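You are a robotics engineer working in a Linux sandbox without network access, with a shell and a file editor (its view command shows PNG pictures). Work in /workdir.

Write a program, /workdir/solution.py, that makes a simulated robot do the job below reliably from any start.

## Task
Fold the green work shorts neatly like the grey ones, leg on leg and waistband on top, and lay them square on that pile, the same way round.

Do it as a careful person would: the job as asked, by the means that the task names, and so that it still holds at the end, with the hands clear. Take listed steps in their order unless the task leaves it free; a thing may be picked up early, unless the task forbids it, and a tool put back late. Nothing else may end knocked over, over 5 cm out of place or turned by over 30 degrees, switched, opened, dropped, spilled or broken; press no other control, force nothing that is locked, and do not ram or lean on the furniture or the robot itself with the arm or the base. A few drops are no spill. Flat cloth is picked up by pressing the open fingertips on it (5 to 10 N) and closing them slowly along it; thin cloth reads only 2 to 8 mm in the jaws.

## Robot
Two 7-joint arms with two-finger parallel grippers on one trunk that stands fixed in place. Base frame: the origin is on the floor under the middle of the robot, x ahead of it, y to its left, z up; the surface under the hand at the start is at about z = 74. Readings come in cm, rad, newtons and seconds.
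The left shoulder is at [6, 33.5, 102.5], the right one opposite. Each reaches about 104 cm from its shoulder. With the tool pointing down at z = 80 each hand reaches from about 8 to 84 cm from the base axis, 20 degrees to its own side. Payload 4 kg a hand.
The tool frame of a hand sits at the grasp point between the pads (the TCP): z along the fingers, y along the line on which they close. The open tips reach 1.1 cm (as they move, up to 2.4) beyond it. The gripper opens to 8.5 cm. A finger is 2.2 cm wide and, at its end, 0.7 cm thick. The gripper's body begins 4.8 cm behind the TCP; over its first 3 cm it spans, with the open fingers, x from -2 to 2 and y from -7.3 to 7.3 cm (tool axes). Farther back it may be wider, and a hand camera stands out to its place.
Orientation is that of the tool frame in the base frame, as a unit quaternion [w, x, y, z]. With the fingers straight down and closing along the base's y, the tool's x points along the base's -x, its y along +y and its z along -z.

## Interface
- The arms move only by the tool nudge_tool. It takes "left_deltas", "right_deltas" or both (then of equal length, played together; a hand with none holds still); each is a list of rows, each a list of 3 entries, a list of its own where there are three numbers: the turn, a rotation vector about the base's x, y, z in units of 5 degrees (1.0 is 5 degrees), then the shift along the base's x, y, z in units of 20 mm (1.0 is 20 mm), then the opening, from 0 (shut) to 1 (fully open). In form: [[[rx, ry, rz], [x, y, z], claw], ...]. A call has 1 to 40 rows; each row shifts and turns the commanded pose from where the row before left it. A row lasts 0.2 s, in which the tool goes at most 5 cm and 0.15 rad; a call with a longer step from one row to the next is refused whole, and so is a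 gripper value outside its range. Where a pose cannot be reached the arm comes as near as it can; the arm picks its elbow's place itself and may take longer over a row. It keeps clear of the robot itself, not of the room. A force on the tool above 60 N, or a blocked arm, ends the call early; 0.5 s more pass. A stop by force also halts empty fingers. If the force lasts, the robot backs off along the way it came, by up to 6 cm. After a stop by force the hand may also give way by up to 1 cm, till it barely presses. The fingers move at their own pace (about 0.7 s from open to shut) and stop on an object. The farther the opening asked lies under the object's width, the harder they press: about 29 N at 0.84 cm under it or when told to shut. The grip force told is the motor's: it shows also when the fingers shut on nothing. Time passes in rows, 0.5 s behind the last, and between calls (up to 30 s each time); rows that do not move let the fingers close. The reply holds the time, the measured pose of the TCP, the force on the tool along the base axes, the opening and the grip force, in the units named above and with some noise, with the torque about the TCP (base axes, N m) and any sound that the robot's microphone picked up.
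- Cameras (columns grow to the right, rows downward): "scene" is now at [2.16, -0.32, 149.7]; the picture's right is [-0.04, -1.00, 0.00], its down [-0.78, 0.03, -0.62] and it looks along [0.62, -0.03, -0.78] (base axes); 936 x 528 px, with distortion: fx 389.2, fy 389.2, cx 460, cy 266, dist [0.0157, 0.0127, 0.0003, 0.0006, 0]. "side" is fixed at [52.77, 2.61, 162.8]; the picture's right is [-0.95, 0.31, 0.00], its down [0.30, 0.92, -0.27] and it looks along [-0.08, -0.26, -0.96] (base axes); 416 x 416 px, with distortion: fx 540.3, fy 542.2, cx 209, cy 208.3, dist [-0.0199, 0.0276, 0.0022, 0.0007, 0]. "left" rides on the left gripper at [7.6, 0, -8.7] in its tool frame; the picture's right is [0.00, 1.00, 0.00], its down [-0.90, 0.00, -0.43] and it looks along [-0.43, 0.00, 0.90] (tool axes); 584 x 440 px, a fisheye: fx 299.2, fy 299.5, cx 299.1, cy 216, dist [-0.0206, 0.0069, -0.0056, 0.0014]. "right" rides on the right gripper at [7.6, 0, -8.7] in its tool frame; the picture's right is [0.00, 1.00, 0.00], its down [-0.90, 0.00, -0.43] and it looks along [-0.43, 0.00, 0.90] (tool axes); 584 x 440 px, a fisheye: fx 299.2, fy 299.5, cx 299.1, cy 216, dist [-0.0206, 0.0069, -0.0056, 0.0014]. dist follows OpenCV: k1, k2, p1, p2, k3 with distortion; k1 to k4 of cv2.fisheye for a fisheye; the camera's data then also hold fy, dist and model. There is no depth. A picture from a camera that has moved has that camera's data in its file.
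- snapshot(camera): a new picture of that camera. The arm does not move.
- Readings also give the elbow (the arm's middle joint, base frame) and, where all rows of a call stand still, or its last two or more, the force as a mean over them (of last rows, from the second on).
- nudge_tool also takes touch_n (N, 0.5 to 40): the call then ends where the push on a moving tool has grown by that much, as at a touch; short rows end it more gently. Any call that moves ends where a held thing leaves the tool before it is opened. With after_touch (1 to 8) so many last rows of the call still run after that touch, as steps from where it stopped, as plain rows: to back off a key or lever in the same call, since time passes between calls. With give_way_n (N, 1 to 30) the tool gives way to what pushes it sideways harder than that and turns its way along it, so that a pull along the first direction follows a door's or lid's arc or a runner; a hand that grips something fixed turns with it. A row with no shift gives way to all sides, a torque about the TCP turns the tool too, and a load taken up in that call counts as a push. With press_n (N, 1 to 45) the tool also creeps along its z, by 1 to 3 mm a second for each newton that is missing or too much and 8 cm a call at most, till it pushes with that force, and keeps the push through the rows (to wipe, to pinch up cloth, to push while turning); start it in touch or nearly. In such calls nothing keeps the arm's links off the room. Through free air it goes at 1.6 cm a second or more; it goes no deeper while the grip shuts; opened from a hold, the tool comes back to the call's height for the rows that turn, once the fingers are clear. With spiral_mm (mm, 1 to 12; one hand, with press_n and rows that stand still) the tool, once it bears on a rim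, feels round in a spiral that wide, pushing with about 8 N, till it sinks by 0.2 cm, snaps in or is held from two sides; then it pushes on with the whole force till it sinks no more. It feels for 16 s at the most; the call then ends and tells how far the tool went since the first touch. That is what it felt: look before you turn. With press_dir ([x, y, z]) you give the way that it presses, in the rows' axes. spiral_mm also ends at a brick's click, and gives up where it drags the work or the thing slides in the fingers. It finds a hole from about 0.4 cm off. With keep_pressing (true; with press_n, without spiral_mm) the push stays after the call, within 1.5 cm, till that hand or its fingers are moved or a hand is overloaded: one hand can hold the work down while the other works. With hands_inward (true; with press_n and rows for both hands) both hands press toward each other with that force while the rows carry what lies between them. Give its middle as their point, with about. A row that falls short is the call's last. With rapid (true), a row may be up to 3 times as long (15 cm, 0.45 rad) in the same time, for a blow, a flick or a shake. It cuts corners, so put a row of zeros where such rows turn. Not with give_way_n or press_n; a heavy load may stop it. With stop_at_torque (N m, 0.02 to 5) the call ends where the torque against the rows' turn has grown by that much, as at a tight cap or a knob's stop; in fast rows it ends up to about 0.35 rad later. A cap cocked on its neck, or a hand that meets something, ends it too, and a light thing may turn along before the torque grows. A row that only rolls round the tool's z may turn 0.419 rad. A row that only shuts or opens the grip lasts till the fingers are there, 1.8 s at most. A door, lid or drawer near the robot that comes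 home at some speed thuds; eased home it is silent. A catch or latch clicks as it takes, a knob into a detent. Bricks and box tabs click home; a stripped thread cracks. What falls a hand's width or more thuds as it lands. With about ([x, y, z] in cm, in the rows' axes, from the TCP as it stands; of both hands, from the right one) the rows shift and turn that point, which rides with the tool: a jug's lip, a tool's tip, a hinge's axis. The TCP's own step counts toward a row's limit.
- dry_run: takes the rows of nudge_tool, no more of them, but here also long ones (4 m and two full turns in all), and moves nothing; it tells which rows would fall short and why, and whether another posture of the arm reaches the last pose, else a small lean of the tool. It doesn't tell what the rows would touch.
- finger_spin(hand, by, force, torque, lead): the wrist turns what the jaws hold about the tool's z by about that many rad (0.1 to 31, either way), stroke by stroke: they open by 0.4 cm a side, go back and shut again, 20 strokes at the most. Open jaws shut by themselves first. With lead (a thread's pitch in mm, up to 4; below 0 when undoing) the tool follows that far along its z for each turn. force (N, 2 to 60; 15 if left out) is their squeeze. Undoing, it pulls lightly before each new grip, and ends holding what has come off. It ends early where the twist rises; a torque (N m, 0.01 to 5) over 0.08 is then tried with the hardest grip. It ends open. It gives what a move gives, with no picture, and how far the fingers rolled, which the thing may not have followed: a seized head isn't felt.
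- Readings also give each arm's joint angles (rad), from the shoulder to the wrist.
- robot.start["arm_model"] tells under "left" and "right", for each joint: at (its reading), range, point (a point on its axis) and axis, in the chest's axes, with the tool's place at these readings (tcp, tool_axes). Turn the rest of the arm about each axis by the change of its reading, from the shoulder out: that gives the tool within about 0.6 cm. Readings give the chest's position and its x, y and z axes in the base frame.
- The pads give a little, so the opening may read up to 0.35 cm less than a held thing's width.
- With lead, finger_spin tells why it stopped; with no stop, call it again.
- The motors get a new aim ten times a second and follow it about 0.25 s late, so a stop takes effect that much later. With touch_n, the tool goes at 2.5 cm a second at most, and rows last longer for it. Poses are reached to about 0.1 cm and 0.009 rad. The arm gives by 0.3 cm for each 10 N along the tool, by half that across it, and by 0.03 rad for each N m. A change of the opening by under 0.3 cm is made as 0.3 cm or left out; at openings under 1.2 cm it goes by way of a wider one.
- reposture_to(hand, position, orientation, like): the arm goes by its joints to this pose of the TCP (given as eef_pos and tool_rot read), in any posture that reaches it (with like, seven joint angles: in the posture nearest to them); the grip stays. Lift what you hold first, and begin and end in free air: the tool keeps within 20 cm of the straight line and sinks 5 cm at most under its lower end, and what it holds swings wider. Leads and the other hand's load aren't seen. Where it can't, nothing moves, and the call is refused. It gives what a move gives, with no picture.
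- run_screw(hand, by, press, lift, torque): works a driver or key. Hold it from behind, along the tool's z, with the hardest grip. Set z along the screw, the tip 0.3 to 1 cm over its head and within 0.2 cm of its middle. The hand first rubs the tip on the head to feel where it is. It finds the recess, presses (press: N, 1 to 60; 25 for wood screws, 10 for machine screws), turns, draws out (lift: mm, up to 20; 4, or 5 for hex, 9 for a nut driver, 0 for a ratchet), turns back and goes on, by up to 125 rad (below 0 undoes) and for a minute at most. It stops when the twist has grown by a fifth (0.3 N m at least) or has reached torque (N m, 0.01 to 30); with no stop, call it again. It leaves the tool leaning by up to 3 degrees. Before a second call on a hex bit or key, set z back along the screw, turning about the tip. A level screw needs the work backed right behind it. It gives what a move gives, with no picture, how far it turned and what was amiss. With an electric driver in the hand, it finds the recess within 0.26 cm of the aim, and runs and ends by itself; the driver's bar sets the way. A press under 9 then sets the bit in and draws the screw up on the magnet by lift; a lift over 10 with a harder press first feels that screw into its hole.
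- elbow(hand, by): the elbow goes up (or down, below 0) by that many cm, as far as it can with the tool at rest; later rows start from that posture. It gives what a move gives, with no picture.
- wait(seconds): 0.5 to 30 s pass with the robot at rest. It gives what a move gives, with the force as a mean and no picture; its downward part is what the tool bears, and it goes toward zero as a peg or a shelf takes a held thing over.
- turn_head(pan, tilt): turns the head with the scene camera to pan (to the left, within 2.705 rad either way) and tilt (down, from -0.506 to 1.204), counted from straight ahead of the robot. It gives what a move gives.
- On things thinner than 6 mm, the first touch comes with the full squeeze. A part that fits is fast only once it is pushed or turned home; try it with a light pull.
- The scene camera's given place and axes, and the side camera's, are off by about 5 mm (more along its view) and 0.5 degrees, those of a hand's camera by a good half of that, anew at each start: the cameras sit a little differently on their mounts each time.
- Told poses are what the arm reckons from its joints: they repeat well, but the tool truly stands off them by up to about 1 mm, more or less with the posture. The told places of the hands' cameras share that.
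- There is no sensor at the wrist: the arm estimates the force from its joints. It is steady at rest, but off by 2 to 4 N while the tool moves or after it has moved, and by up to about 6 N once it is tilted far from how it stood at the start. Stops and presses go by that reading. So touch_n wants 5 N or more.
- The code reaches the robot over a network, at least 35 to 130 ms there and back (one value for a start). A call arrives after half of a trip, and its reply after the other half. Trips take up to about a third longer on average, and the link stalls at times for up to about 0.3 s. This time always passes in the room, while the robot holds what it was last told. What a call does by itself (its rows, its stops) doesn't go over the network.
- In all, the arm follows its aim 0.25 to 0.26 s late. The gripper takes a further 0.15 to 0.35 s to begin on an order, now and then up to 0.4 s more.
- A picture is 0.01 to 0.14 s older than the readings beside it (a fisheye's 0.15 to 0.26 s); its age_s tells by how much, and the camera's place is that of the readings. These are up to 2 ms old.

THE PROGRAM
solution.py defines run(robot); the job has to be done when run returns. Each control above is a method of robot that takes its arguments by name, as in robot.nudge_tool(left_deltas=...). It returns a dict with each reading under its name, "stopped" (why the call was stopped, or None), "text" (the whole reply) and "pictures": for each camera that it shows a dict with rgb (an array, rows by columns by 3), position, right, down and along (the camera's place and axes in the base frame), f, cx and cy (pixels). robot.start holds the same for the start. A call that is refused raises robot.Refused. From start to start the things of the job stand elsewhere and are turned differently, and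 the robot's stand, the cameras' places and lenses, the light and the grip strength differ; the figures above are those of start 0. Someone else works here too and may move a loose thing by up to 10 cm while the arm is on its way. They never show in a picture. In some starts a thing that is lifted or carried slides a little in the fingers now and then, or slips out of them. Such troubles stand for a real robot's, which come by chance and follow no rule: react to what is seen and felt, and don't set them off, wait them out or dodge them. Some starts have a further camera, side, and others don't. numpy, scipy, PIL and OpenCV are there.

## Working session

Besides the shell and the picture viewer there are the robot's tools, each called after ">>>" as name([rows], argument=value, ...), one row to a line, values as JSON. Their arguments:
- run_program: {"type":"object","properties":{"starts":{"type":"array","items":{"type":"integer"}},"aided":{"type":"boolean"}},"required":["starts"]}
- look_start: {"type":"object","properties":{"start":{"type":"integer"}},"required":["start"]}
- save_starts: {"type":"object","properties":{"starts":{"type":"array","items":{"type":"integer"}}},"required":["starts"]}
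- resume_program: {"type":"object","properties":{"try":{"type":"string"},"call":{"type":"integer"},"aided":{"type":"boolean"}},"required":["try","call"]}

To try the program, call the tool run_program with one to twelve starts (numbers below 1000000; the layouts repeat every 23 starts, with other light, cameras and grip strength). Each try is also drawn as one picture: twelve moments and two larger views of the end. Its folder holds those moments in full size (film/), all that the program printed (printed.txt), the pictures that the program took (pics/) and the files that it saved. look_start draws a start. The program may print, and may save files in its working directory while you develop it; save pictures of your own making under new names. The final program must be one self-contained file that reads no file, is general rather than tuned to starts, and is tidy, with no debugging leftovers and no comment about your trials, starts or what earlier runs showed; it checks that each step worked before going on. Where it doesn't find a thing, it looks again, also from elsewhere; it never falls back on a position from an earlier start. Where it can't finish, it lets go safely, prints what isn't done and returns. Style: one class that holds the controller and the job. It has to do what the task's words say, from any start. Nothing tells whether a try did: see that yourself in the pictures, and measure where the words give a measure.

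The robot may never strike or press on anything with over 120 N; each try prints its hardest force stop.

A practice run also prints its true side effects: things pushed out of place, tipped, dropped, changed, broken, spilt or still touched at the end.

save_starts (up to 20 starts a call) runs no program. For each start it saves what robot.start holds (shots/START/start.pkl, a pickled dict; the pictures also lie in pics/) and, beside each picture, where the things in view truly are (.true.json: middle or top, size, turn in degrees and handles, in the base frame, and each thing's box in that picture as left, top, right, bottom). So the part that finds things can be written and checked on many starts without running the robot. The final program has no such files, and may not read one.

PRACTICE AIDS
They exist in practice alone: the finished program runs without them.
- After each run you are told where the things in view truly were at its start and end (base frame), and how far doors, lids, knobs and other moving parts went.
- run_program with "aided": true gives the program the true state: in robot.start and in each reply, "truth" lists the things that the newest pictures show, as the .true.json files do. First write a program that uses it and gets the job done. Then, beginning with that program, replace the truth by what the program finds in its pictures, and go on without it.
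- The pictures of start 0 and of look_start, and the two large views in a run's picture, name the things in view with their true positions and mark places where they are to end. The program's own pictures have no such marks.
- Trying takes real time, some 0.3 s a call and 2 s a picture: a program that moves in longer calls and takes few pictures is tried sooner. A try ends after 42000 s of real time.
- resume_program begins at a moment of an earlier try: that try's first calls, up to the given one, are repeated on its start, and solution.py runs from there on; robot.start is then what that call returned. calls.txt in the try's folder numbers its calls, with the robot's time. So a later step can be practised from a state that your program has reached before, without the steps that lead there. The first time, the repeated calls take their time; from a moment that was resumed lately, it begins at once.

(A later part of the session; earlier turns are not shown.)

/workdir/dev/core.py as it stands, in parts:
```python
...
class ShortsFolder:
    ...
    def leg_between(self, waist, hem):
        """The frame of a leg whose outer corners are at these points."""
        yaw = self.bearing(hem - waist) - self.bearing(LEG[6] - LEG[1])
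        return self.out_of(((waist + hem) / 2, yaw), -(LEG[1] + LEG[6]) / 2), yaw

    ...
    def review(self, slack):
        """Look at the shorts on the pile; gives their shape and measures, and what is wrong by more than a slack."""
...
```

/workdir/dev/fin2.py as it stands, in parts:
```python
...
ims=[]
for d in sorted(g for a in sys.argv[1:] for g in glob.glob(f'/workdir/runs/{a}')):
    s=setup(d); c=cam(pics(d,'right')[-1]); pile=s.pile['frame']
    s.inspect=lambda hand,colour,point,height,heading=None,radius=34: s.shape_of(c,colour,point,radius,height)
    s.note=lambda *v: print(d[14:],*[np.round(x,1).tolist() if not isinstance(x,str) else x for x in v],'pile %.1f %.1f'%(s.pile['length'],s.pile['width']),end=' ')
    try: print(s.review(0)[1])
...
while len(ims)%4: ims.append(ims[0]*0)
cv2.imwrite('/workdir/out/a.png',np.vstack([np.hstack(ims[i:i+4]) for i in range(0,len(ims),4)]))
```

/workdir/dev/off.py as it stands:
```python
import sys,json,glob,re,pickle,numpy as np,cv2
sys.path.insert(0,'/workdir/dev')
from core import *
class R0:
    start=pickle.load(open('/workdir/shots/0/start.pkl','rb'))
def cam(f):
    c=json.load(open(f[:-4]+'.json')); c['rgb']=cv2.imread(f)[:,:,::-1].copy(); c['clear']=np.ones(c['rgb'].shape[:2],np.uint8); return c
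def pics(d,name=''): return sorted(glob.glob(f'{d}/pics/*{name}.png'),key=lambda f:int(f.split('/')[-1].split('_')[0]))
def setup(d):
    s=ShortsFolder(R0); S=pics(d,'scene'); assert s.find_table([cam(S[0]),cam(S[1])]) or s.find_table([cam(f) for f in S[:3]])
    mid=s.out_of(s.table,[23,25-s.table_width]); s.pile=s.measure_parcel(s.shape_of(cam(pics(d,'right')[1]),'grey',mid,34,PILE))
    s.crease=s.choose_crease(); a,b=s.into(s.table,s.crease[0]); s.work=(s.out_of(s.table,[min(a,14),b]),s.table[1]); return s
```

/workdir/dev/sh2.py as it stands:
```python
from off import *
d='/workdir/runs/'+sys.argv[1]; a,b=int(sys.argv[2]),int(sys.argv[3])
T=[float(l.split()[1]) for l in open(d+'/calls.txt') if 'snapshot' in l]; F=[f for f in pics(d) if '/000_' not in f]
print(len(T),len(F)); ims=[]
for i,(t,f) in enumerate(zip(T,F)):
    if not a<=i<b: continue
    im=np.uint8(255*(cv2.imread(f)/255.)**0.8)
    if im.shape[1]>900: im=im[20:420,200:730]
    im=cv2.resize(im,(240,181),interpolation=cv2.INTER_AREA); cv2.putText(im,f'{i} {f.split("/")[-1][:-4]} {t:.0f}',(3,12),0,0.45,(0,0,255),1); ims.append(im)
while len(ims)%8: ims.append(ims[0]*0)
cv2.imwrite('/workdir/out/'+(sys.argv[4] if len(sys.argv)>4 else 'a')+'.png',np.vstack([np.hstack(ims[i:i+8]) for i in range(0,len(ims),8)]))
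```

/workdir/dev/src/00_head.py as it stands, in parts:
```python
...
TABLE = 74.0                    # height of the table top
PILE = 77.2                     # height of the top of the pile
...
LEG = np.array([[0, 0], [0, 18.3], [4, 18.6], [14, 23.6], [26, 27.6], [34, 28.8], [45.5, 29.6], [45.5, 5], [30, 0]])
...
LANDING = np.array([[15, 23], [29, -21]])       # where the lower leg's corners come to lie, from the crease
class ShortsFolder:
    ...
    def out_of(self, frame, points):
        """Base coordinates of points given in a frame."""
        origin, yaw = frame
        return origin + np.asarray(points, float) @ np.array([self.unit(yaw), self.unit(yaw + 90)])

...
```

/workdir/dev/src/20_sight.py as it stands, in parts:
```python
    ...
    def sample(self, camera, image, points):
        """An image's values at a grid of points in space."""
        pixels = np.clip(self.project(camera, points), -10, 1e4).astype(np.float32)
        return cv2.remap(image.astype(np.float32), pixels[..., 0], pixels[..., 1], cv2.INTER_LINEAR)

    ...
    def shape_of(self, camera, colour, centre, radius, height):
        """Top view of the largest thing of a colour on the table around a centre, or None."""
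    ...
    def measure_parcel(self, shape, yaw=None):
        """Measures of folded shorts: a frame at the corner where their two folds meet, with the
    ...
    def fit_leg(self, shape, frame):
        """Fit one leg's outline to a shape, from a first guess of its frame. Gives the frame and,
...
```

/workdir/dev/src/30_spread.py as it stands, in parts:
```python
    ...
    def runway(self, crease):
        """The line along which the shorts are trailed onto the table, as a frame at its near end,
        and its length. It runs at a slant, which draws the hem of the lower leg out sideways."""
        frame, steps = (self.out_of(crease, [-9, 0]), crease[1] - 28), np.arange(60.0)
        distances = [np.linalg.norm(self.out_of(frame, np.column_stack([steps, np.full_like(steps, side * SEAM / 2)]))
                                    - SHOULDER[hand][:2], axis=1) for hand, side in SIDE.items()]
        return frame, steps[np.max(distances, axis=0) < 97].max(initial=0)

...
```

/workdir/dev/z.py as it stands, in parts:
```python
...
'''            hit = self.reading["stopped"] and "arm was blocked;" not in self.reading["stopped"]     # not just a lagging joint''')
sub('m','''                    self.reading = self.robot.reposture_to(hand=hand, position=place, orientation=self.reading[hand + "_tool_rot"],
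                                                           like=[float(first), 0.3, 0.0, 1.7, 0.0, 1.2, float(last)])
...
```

View /workdir/out/b.png

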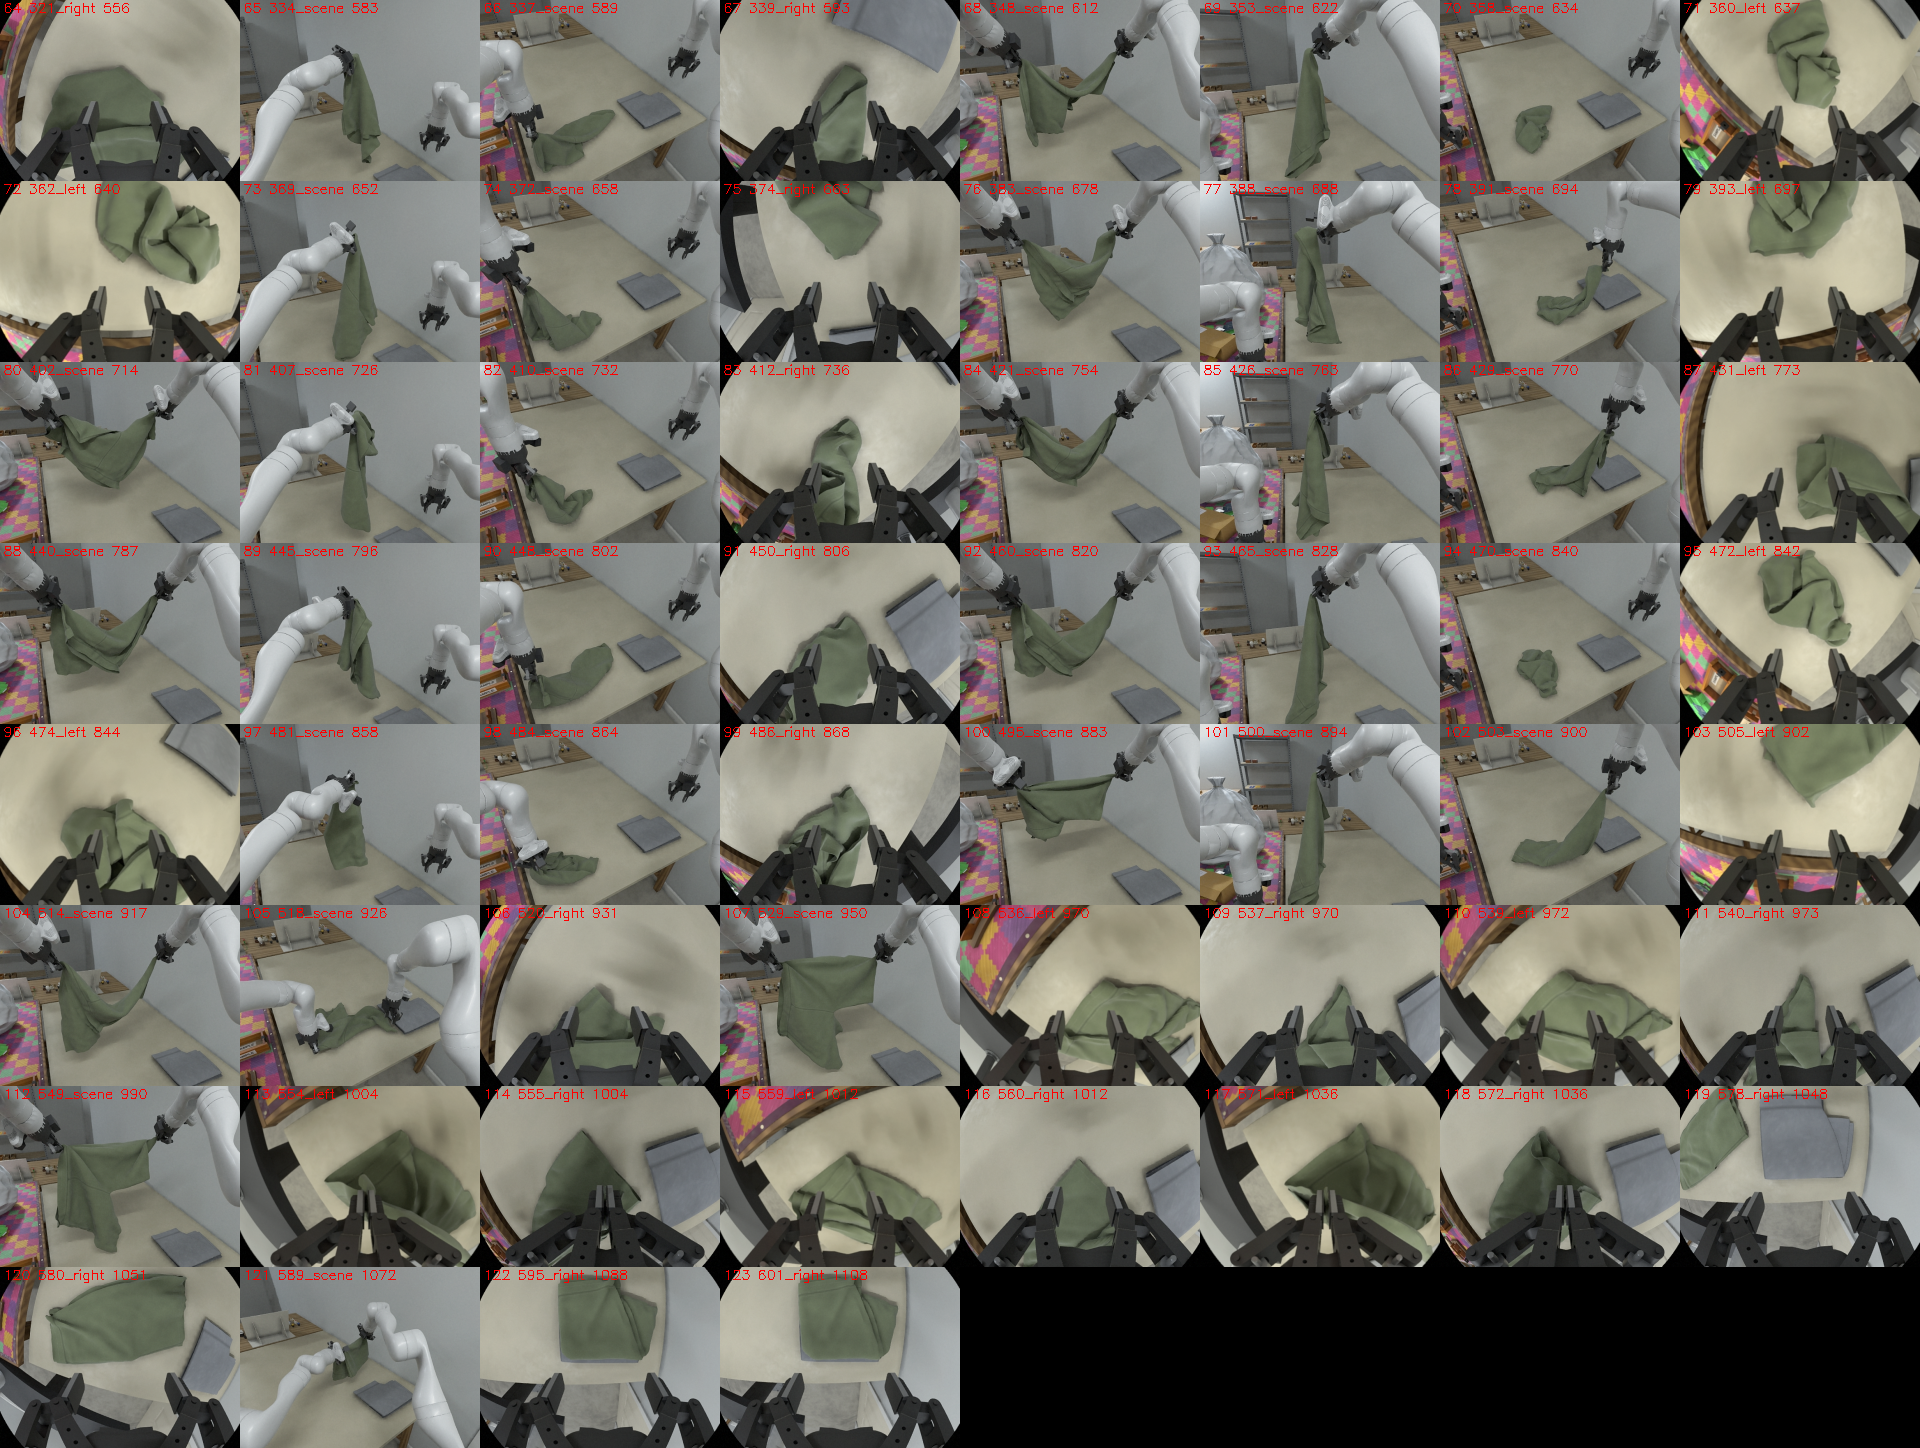

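View /workdir/out/c.png

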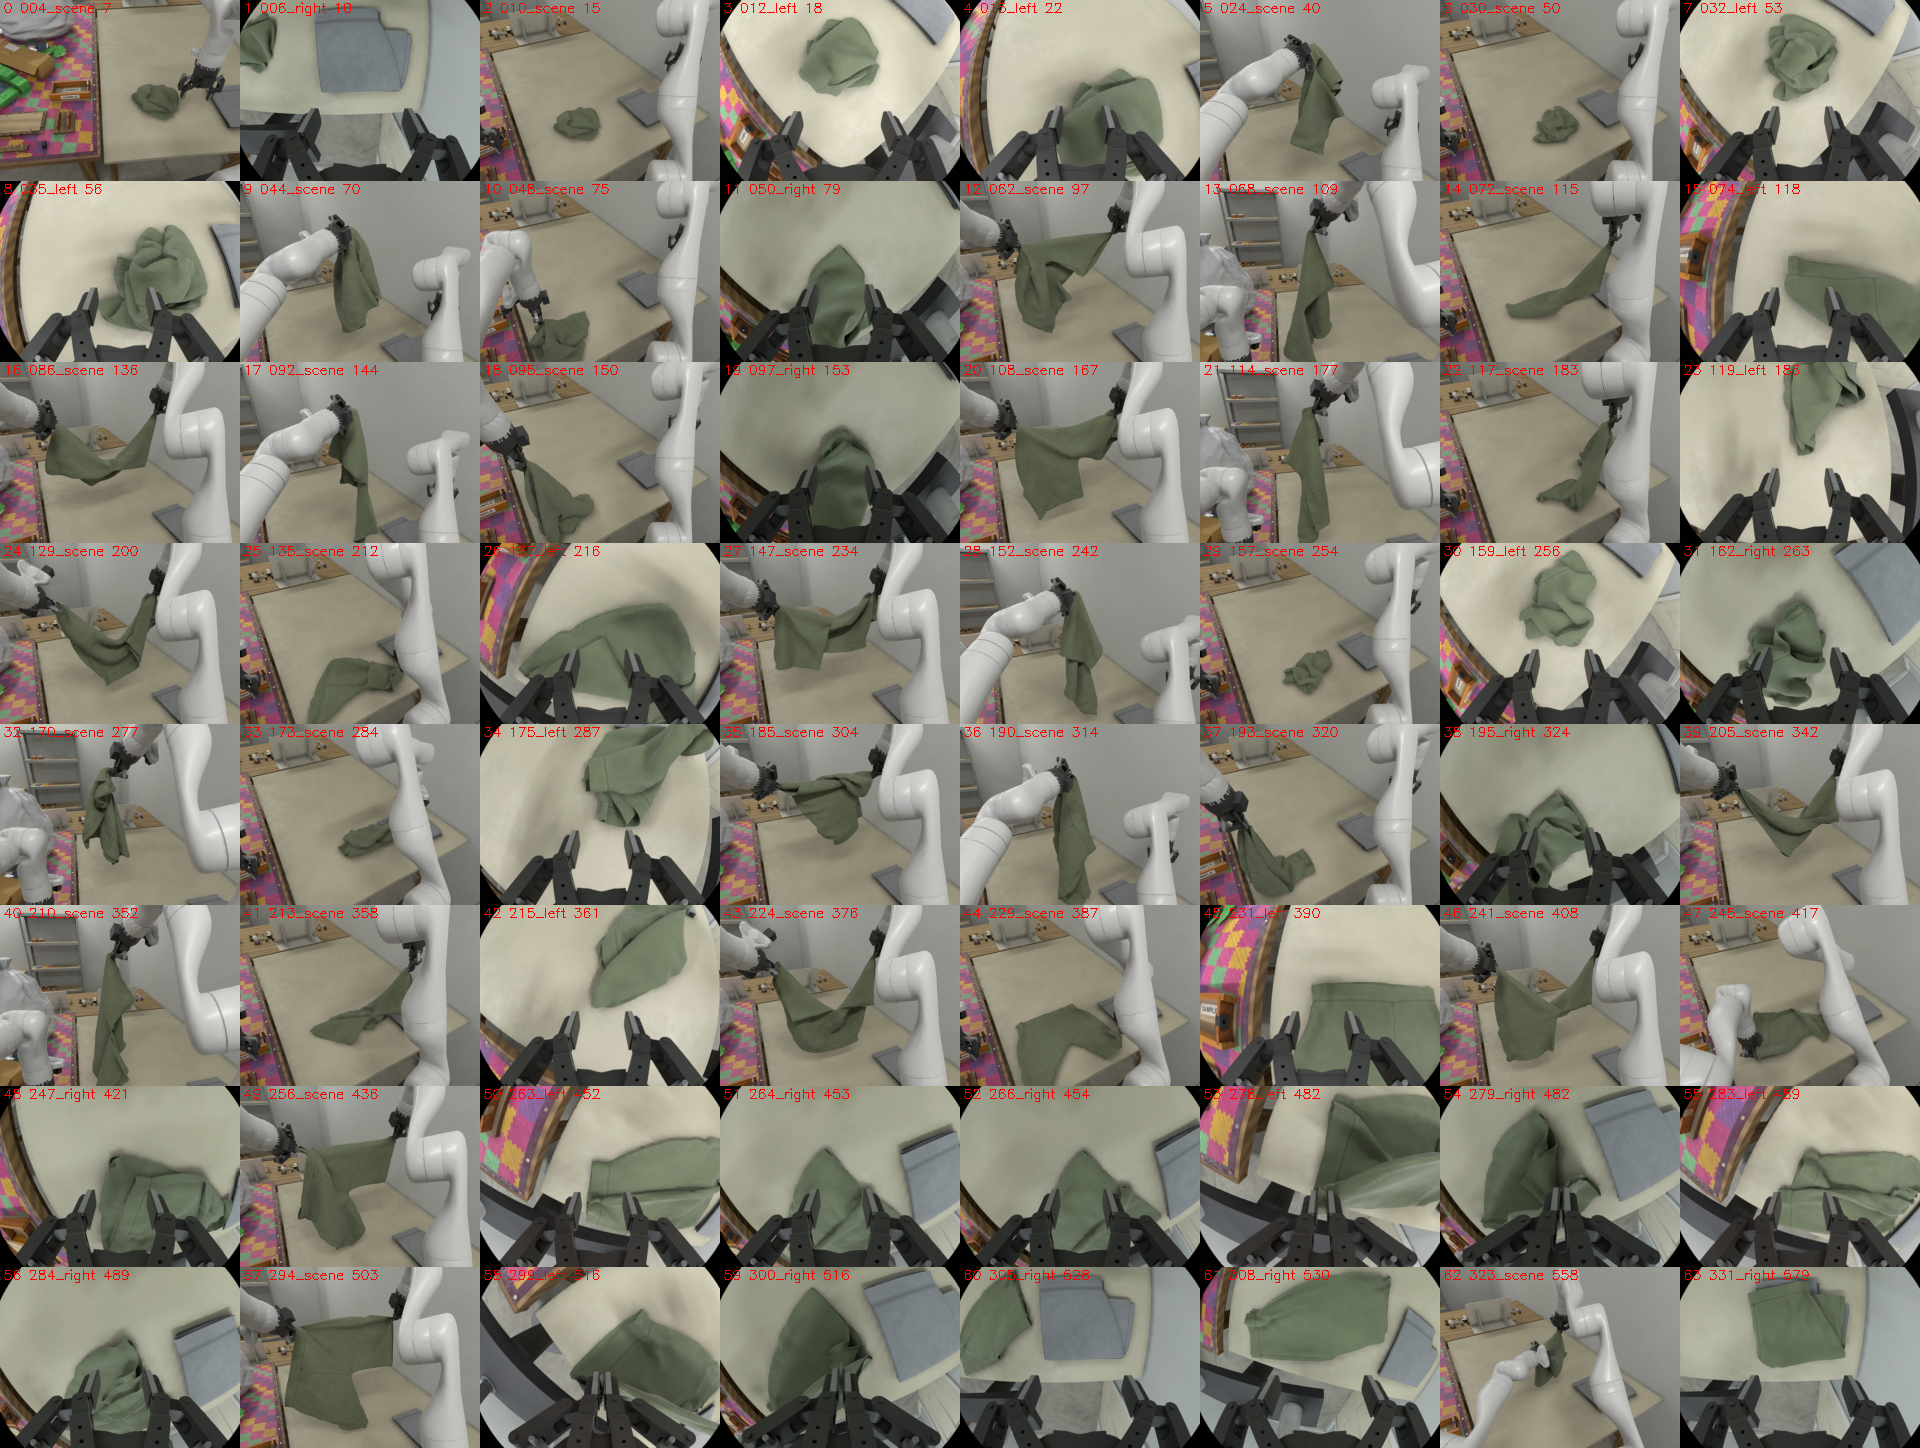

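View /workdir/out/d.png

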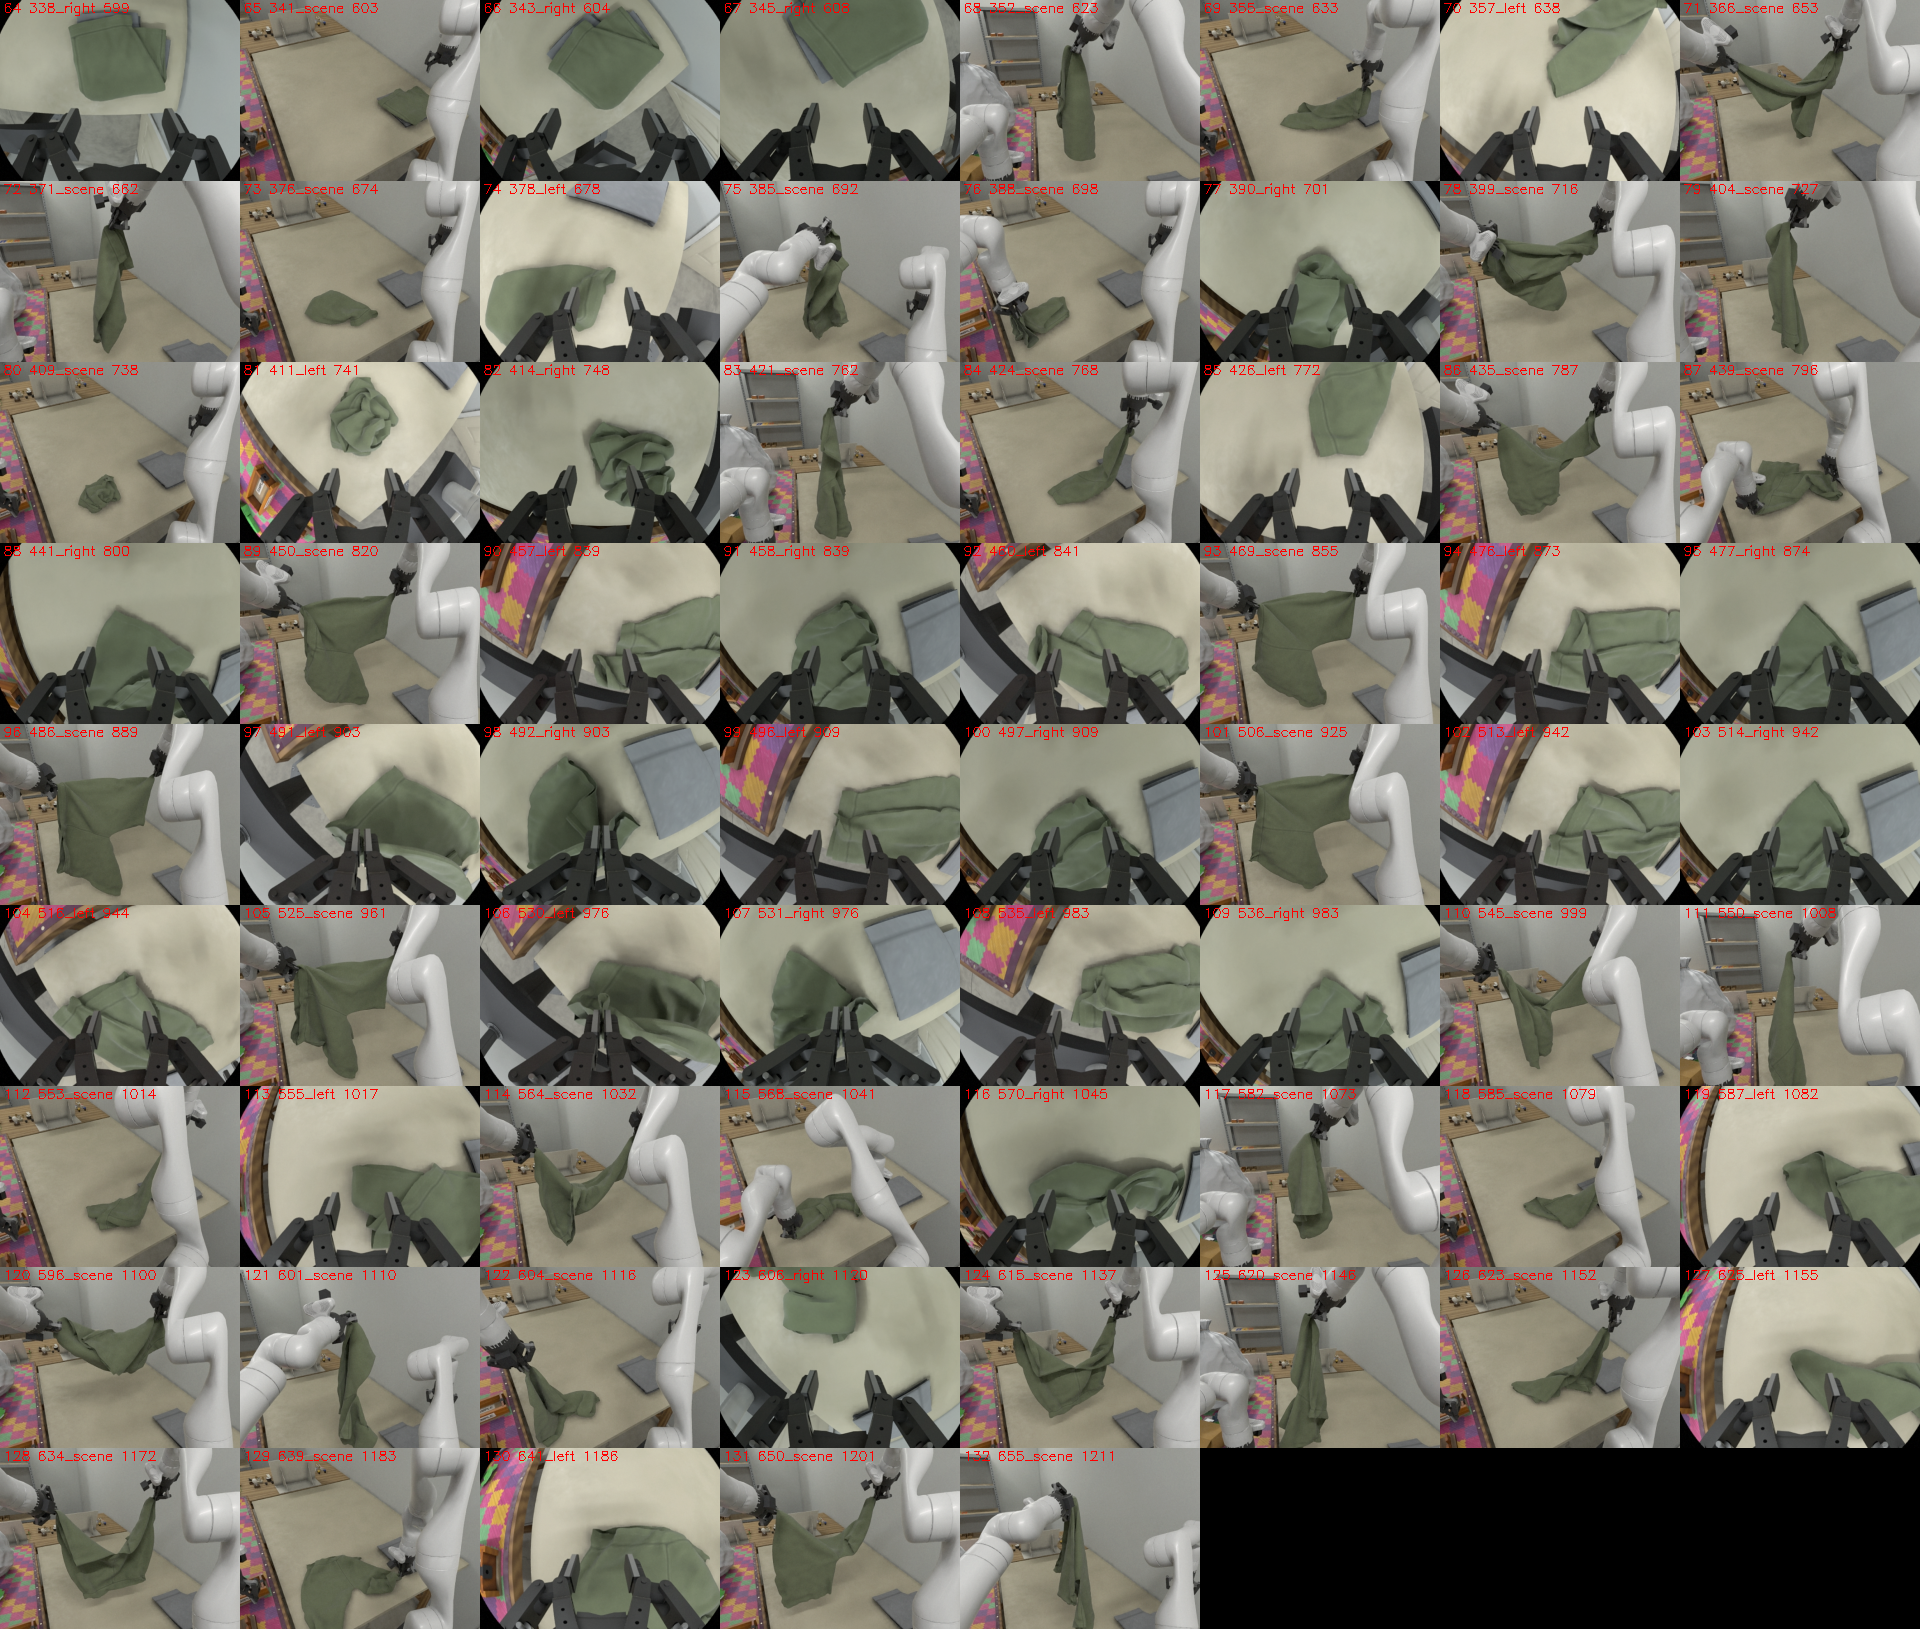

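```bash
cd /workdir; cat > dev/t_off.py <<'E'
from off import *
def seq(d):
    T=[float(l.split()[1]) for l in open(d+'/calls.txt') if 'snapshot' in l]; return list(zip(T,[f for f in pics(d) if '/000_' not in f]))
ims=[]
for d in sorted(g for a in sys.argv[1:] for g in glob.glob(f'/workdir/runs/{a}')):
    s=setup(d); Q=seq(d); print(d[14:],'pile %.1f %.1f'%(s.pile['length'],s.pile['width']),'runway',s.runway(s.crease)[1])
    for i,(t,f) in enumerate(Q):
        if i>3 and 'right' in f and 'right' in Q[i-1][1] and cam(f)['position'][2]>107 and cam(Q[i-1][1])['position'][2]>110 and 'right' in Q[i-2][1] and 'left' in Q[i-3][1]:
            c=cam(f); p=s.measure_parcel(s.shape_of(cam(Q[i-1][1]),'grey',s.out_of(s.pile['frame'],[12,-13]),34,PILE))
            leg=s.leg_between(*s.out_of(s.crease,LANDING)); sh=s.shape_of(c,'green',s.out_of(leg,[24,14]),34,TABLE+.7); leg,D=s.fit_leg(sh,leg)
            print('  half t=%.0f'%t,'pile %.1f %.1f'%(p['length'],p['width']),round(sh['area']),*['[%.1f,%.1f]'%(x.min(),x.max()) for x in D])
            res=.125; A,S=np.meshgrid(np.arange(-6,52,res),np.arange(36,-6,-res)); P=s.out_of(leg,np.dstack([A,S]))
            im=s.sample(c,c['rgb'],np.dstack([P,np.full_like(A,TABLE+.7)]))[:,:,::-1].astype(np.uint8).copy(); cv2.polylines(im,[np.int32(np.c_[(LEG[:,0]+6)/res,(36-LEG[:,1])/res])],True,(255,255,0)); cv2.putText(im,f'{d[14:]} {t}',(3,12),0,.45,(0,0,255),1); ims.append(im)
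while len(ims)%4: ims.append(ims[0]*0)
cv2.imwrite('/workdir/out/a.png',np.vstack([np.hstack(ims[i:i+4]) for i in range(0,len(ims),4)]))
E
python dev/t_off.py '089*'; cat > /tmp/q.py <<'E'
import sys; sys.path.insert(0,'/workdir/dev')
from off import *
d='/workdir/runs/089_start307'; s=setup(d); ims=[]; pile=s.pile['frame']
for n in ('331','338'):
    c=cam(f'{d}/pics/{n}_right.png'); s.inspect=lambda hand,colour,point,height,heading=None,radius=34: s.shape_of(c,colour,point,radius,height)
    s.note=lambda *v: print(*[np.round(x,1).tolist() if not isinstance(x,str) else x for x in v]); print(s.review(0)[1])
    res=.1; A,S=np.meshgrid(np.arange(33,-7,-res),np.arange(5,-37,-res),indexing='ij'); P=s.out_of(pile,np.dstack([A,S]))
    im=s.sample(c,c['rgb'],np.dstack([P,np.full_like(A,PILE+1)]))[:,:,::-1].astype(np.uint8).copy(); px=lambda a,b:(int((5-b)/res),int((33-a)/res)); cv2.rectangle(im,px(-.3,.3),px(27.5,-31.4),(255,255,0),1); ims.append(im)
cv2.imwrite('/workdir/out/b.png',np.hstack(ims))
E
python /tmp/q.py
```

```text
089_start300 pile 26.2 29.2 runway 53.0
  half t=153 pile 26.2 29.2 1108 [-0.3,0.9] [0.6,0.7] [-0.3,0.5] [-1.0,-0.4] [-1.3,-0.1] [-0.0,0.3] [-0.6,0.9] [-0.8,-0.0] [-0.8,0.6]
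089_start301 pile 26.3 29.3 runway 52.0
  half t=358 pile 26.3 29.2 1040 [-0.0,1.1] [-0.6,0.0] [-1.0,-0.6] [-0.7,-0.4] [-0.9,-0.4] [-0.5,0.0] [-2.8,0.8] [-3.8,-2.2] [-1.2,0.2]
  half t=630 pile 26.3 29.2 1100 [-0.2,0.8] [-0.5,0.2] [-0.8,-0.5] [-0.7,-0.3] [-0.9,0.3] [0.2,0.9] [-0.5,0.7] [-1.3,0.9] [-1.2,0.2]
089_start302 pile 26.6 29.5 runway 56.0
  half t=141 pile 26.6 29.6 1119 [-0.1,1.4] [0.1,0.9] [0.0,0.2] [-1.0,-0.1] [-1.1,0.0] [-0.1,0.5] [-0.1,1.0] [-1.3,-0.2] [-0.5,0.5]
089_start303 pile 26.3 29.3 runway 57.0
  half t=162 pile 26.3 29.2 1101 [-0.4,1.0] [0.2,0.7] [-0.2,0.3] [-0.9,0.1] [-1.2,0.1] [-0.2,0.0] [-0.5,0.9] [-1.4,-0.5] [-0.7,0.6]
089_start304 pile 26.2 29.1 runway 51.0
  half t=162 pile 26.2 29.2 1094 [-0.3,1.0] [-0.1,0.1] [-0.8,-0.5] [-0.8,-0.1] [-1.1,0.2] [-0.1,0.2] [-1.5,1.2] [-1.9,0.8] [-1.5,0.2]
089_start305 pile 27.5 30.6 runway 51.0
  half t=155 pile 27.4 30.5 1213 [0.1,1.7] [0.9,1.3] [0.3,0.8] [-0.0,0.2] [-0.4,1.0] [-0.6,0.9] [0.1,2.6] [-0.6,0.1] [-0.1,1.3]
  half t=862 pile 27.4 30.5 1207 [1.1,2.8] [1.3,1.6] [0.2,1.3] [-0.5,0.1] [-0.9,0.4] [0.1,0.5] [0.4,1.8] [-0.9,0.4] [-0.5,1.1]
  half t=944 pile 27.4 30.5 1209 [0.7,2.9] [0.4,0.7] [0.3,1.0] [-0.7,0.3] [-0.8,0.5] [0.4,1.3] [-0.0,1.2] [-0.5,0.7] [-0.2,1.2]
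  half t=1029 pile 27.4 30.5 1187 [0.7,2.8] [1.1,1.6] [0.2,0.3] [-0.5,0.1] [-0.7,0.9] [-0.3,0.8] [0.3,1.0] [-0.2,0.2] [-0.5,0.8]
089_start306 pile 26.6 29.6 runway 57.0
  half t=185 pile 26.6 29.6 1129 [0.4,2.2] [-0.5,-0.0] [-0.1,0.2] [-0.7,-0.1] [-1.0,0.0] [-0.2,0.4] [0.0,0.8] [-1.5,0.4] [-0.6,0.2]
089_start307 pile 26.7 29.7 runway 43.0
  half t=530 pile 26.7 29.7 1108 [0.4,2.4] [-0.6,-0.2] [-0.6,-0.4] [-0.5,-0.0] [-0.8,0.2] [-0.7,0.1] [-0.5,0.9] [-2.2,-1.8] [-1.0,0.4]
089_start308 pile 26.7 29.6 runway 58.0
  half t=151 pile 26.7 29.7 1150 [0.2,1.3] [0.7,1.4] [-0.3,0.8] [-0.7,-0.1] [-1.0,0.3] [0.3,0.9] [0.1,1.1] [-0.7,0.3] [-0.5,0.7]
089_start309 pile 26.7 29.6 runway 54.0
  half t=1051 pile 26.6 29.5 1085 [-0.4,0.8] [0.7,0.9] [-0.7,0.0] [-1.0,0.1] [-1.2,0.0] [-0.3,-0.1] [-0.6,0.5] [-1.6,-0.6] [-0.8,0.4]
089_start310 pile 26.4 29.3 runway 57.0
  half t=146 pile 26.4 29.3 1117 [-0.2,1.4] [0.1,1.0] [-0.3,0.4] [-1.2,-0.4] [-1.3,0.1] [0.1,0.3] [-0.3,0.9] [-0.9,-0.1] [-0.7,0.4]
089_start311 pile 26.7 29.7 runway 56.0
  half t=156 pile 26.8 29.7 1146 [-0.2,1.6] [0.4,0.7] [0.2,0.7] [-0.8,0.0] [-1.1,0.2] [0.1,0.4] [-0.2,0.9] [-0.6,0.0] [-0.3,0.9]
final [-2.1, -0.3] 6.1 25.4 29.4 4.2 edges [[-1.7, 2.0], [-2.0, 2.4]] out 0.7 699.8
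["off the pile's edges"]
final [-2.3, -0.7] 6.8 25.7 29.3 2.6 edges [[-1.8, 2.2], [-2.0, 2.4]] out 0.4 700.3
["off the pile's edges"]
```

View /workdir/out/a.png

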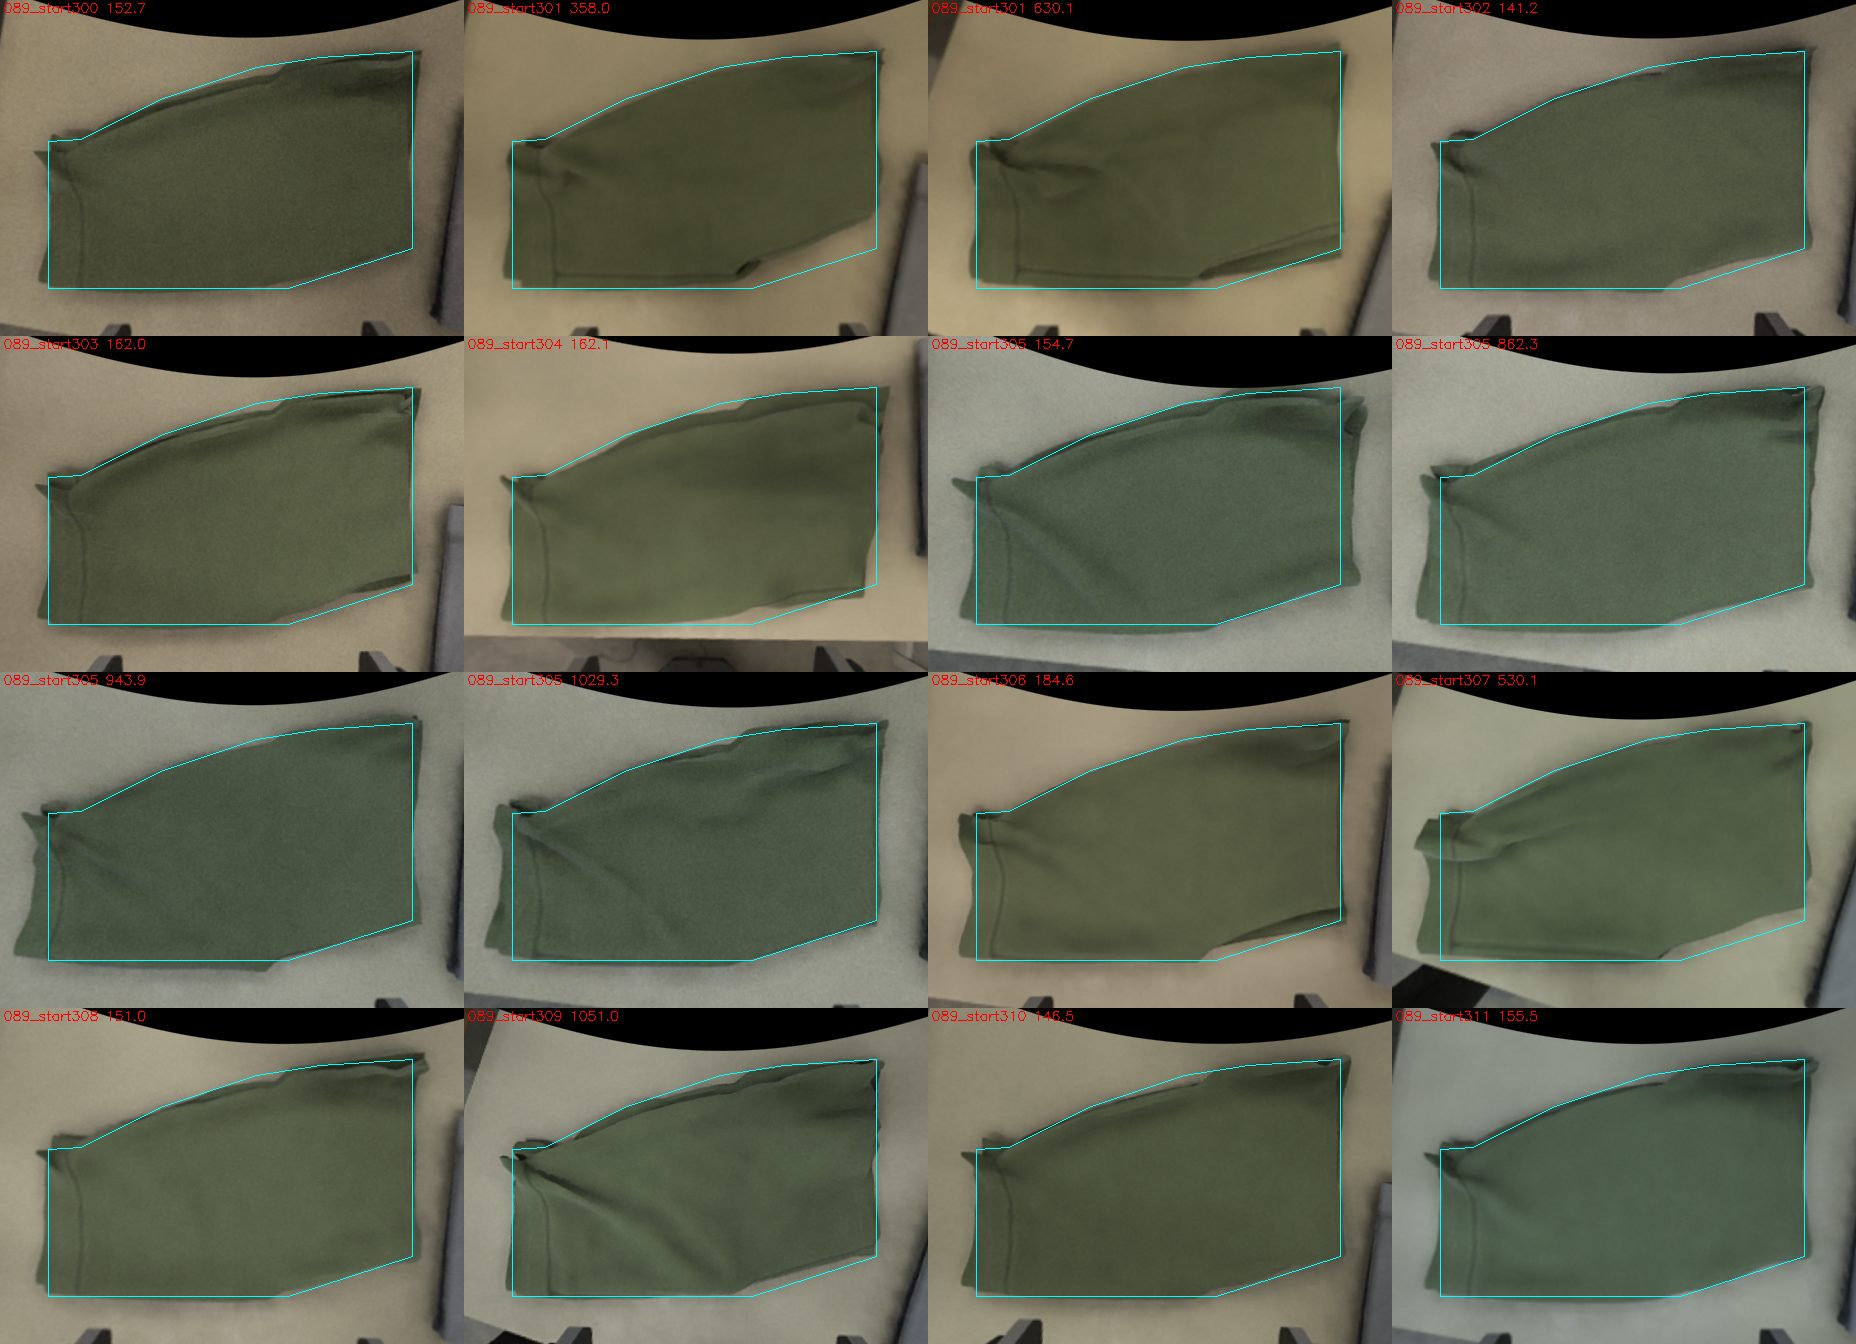

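View /workdir/out/b.png

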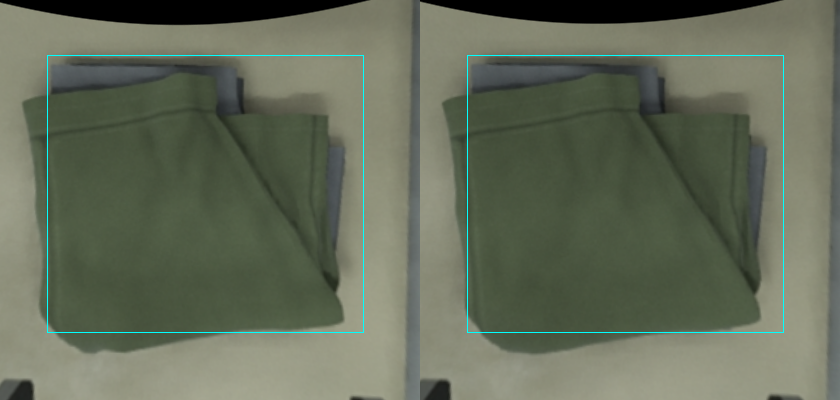

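```bash
cd /workdir; grep -hE "# (final|swing)" runs/08[1-7]*215*/log.txt runs/079_start215/log.txt runs/079_start261/log.txt | cut -c1-200; python dev/sh2.py 089_start301 10 82 a
```

```text
   # swing 6 5 34 [5.1, -5.0] [3.5, -28.3]
   # final [-0.6, -0.7] 7.3 25.4 31.1 -6.2 edges [[-0.6, 0.8], [0.2, 2.4]] out 0.8 681.8
   # final [0.5, -1.3] 0.6 25.4 28.7 -2.4 edges [[-0.0, 0.8], [-1.0, -1.0]] out 0.7 662.4
   # final [-0.0, -1.6] 2.6 25.8 28.9 -3.1 edges [[-0.3, 0.7], [-0.5, -0.4]] out 0.6 671.2
   # swing 6 5 34 [5.1, -5.3] [3.5, -28.3]
   # final [-0.5, -1.7] 8.8 25.6 30.6 -8.3 edges [[-0.5, 0.5], [0.4, 2.1]] out 1.7 666.6
   # swing 6 5 36 [5.1, -5.3] [3.5, -28.3]
85 85
```

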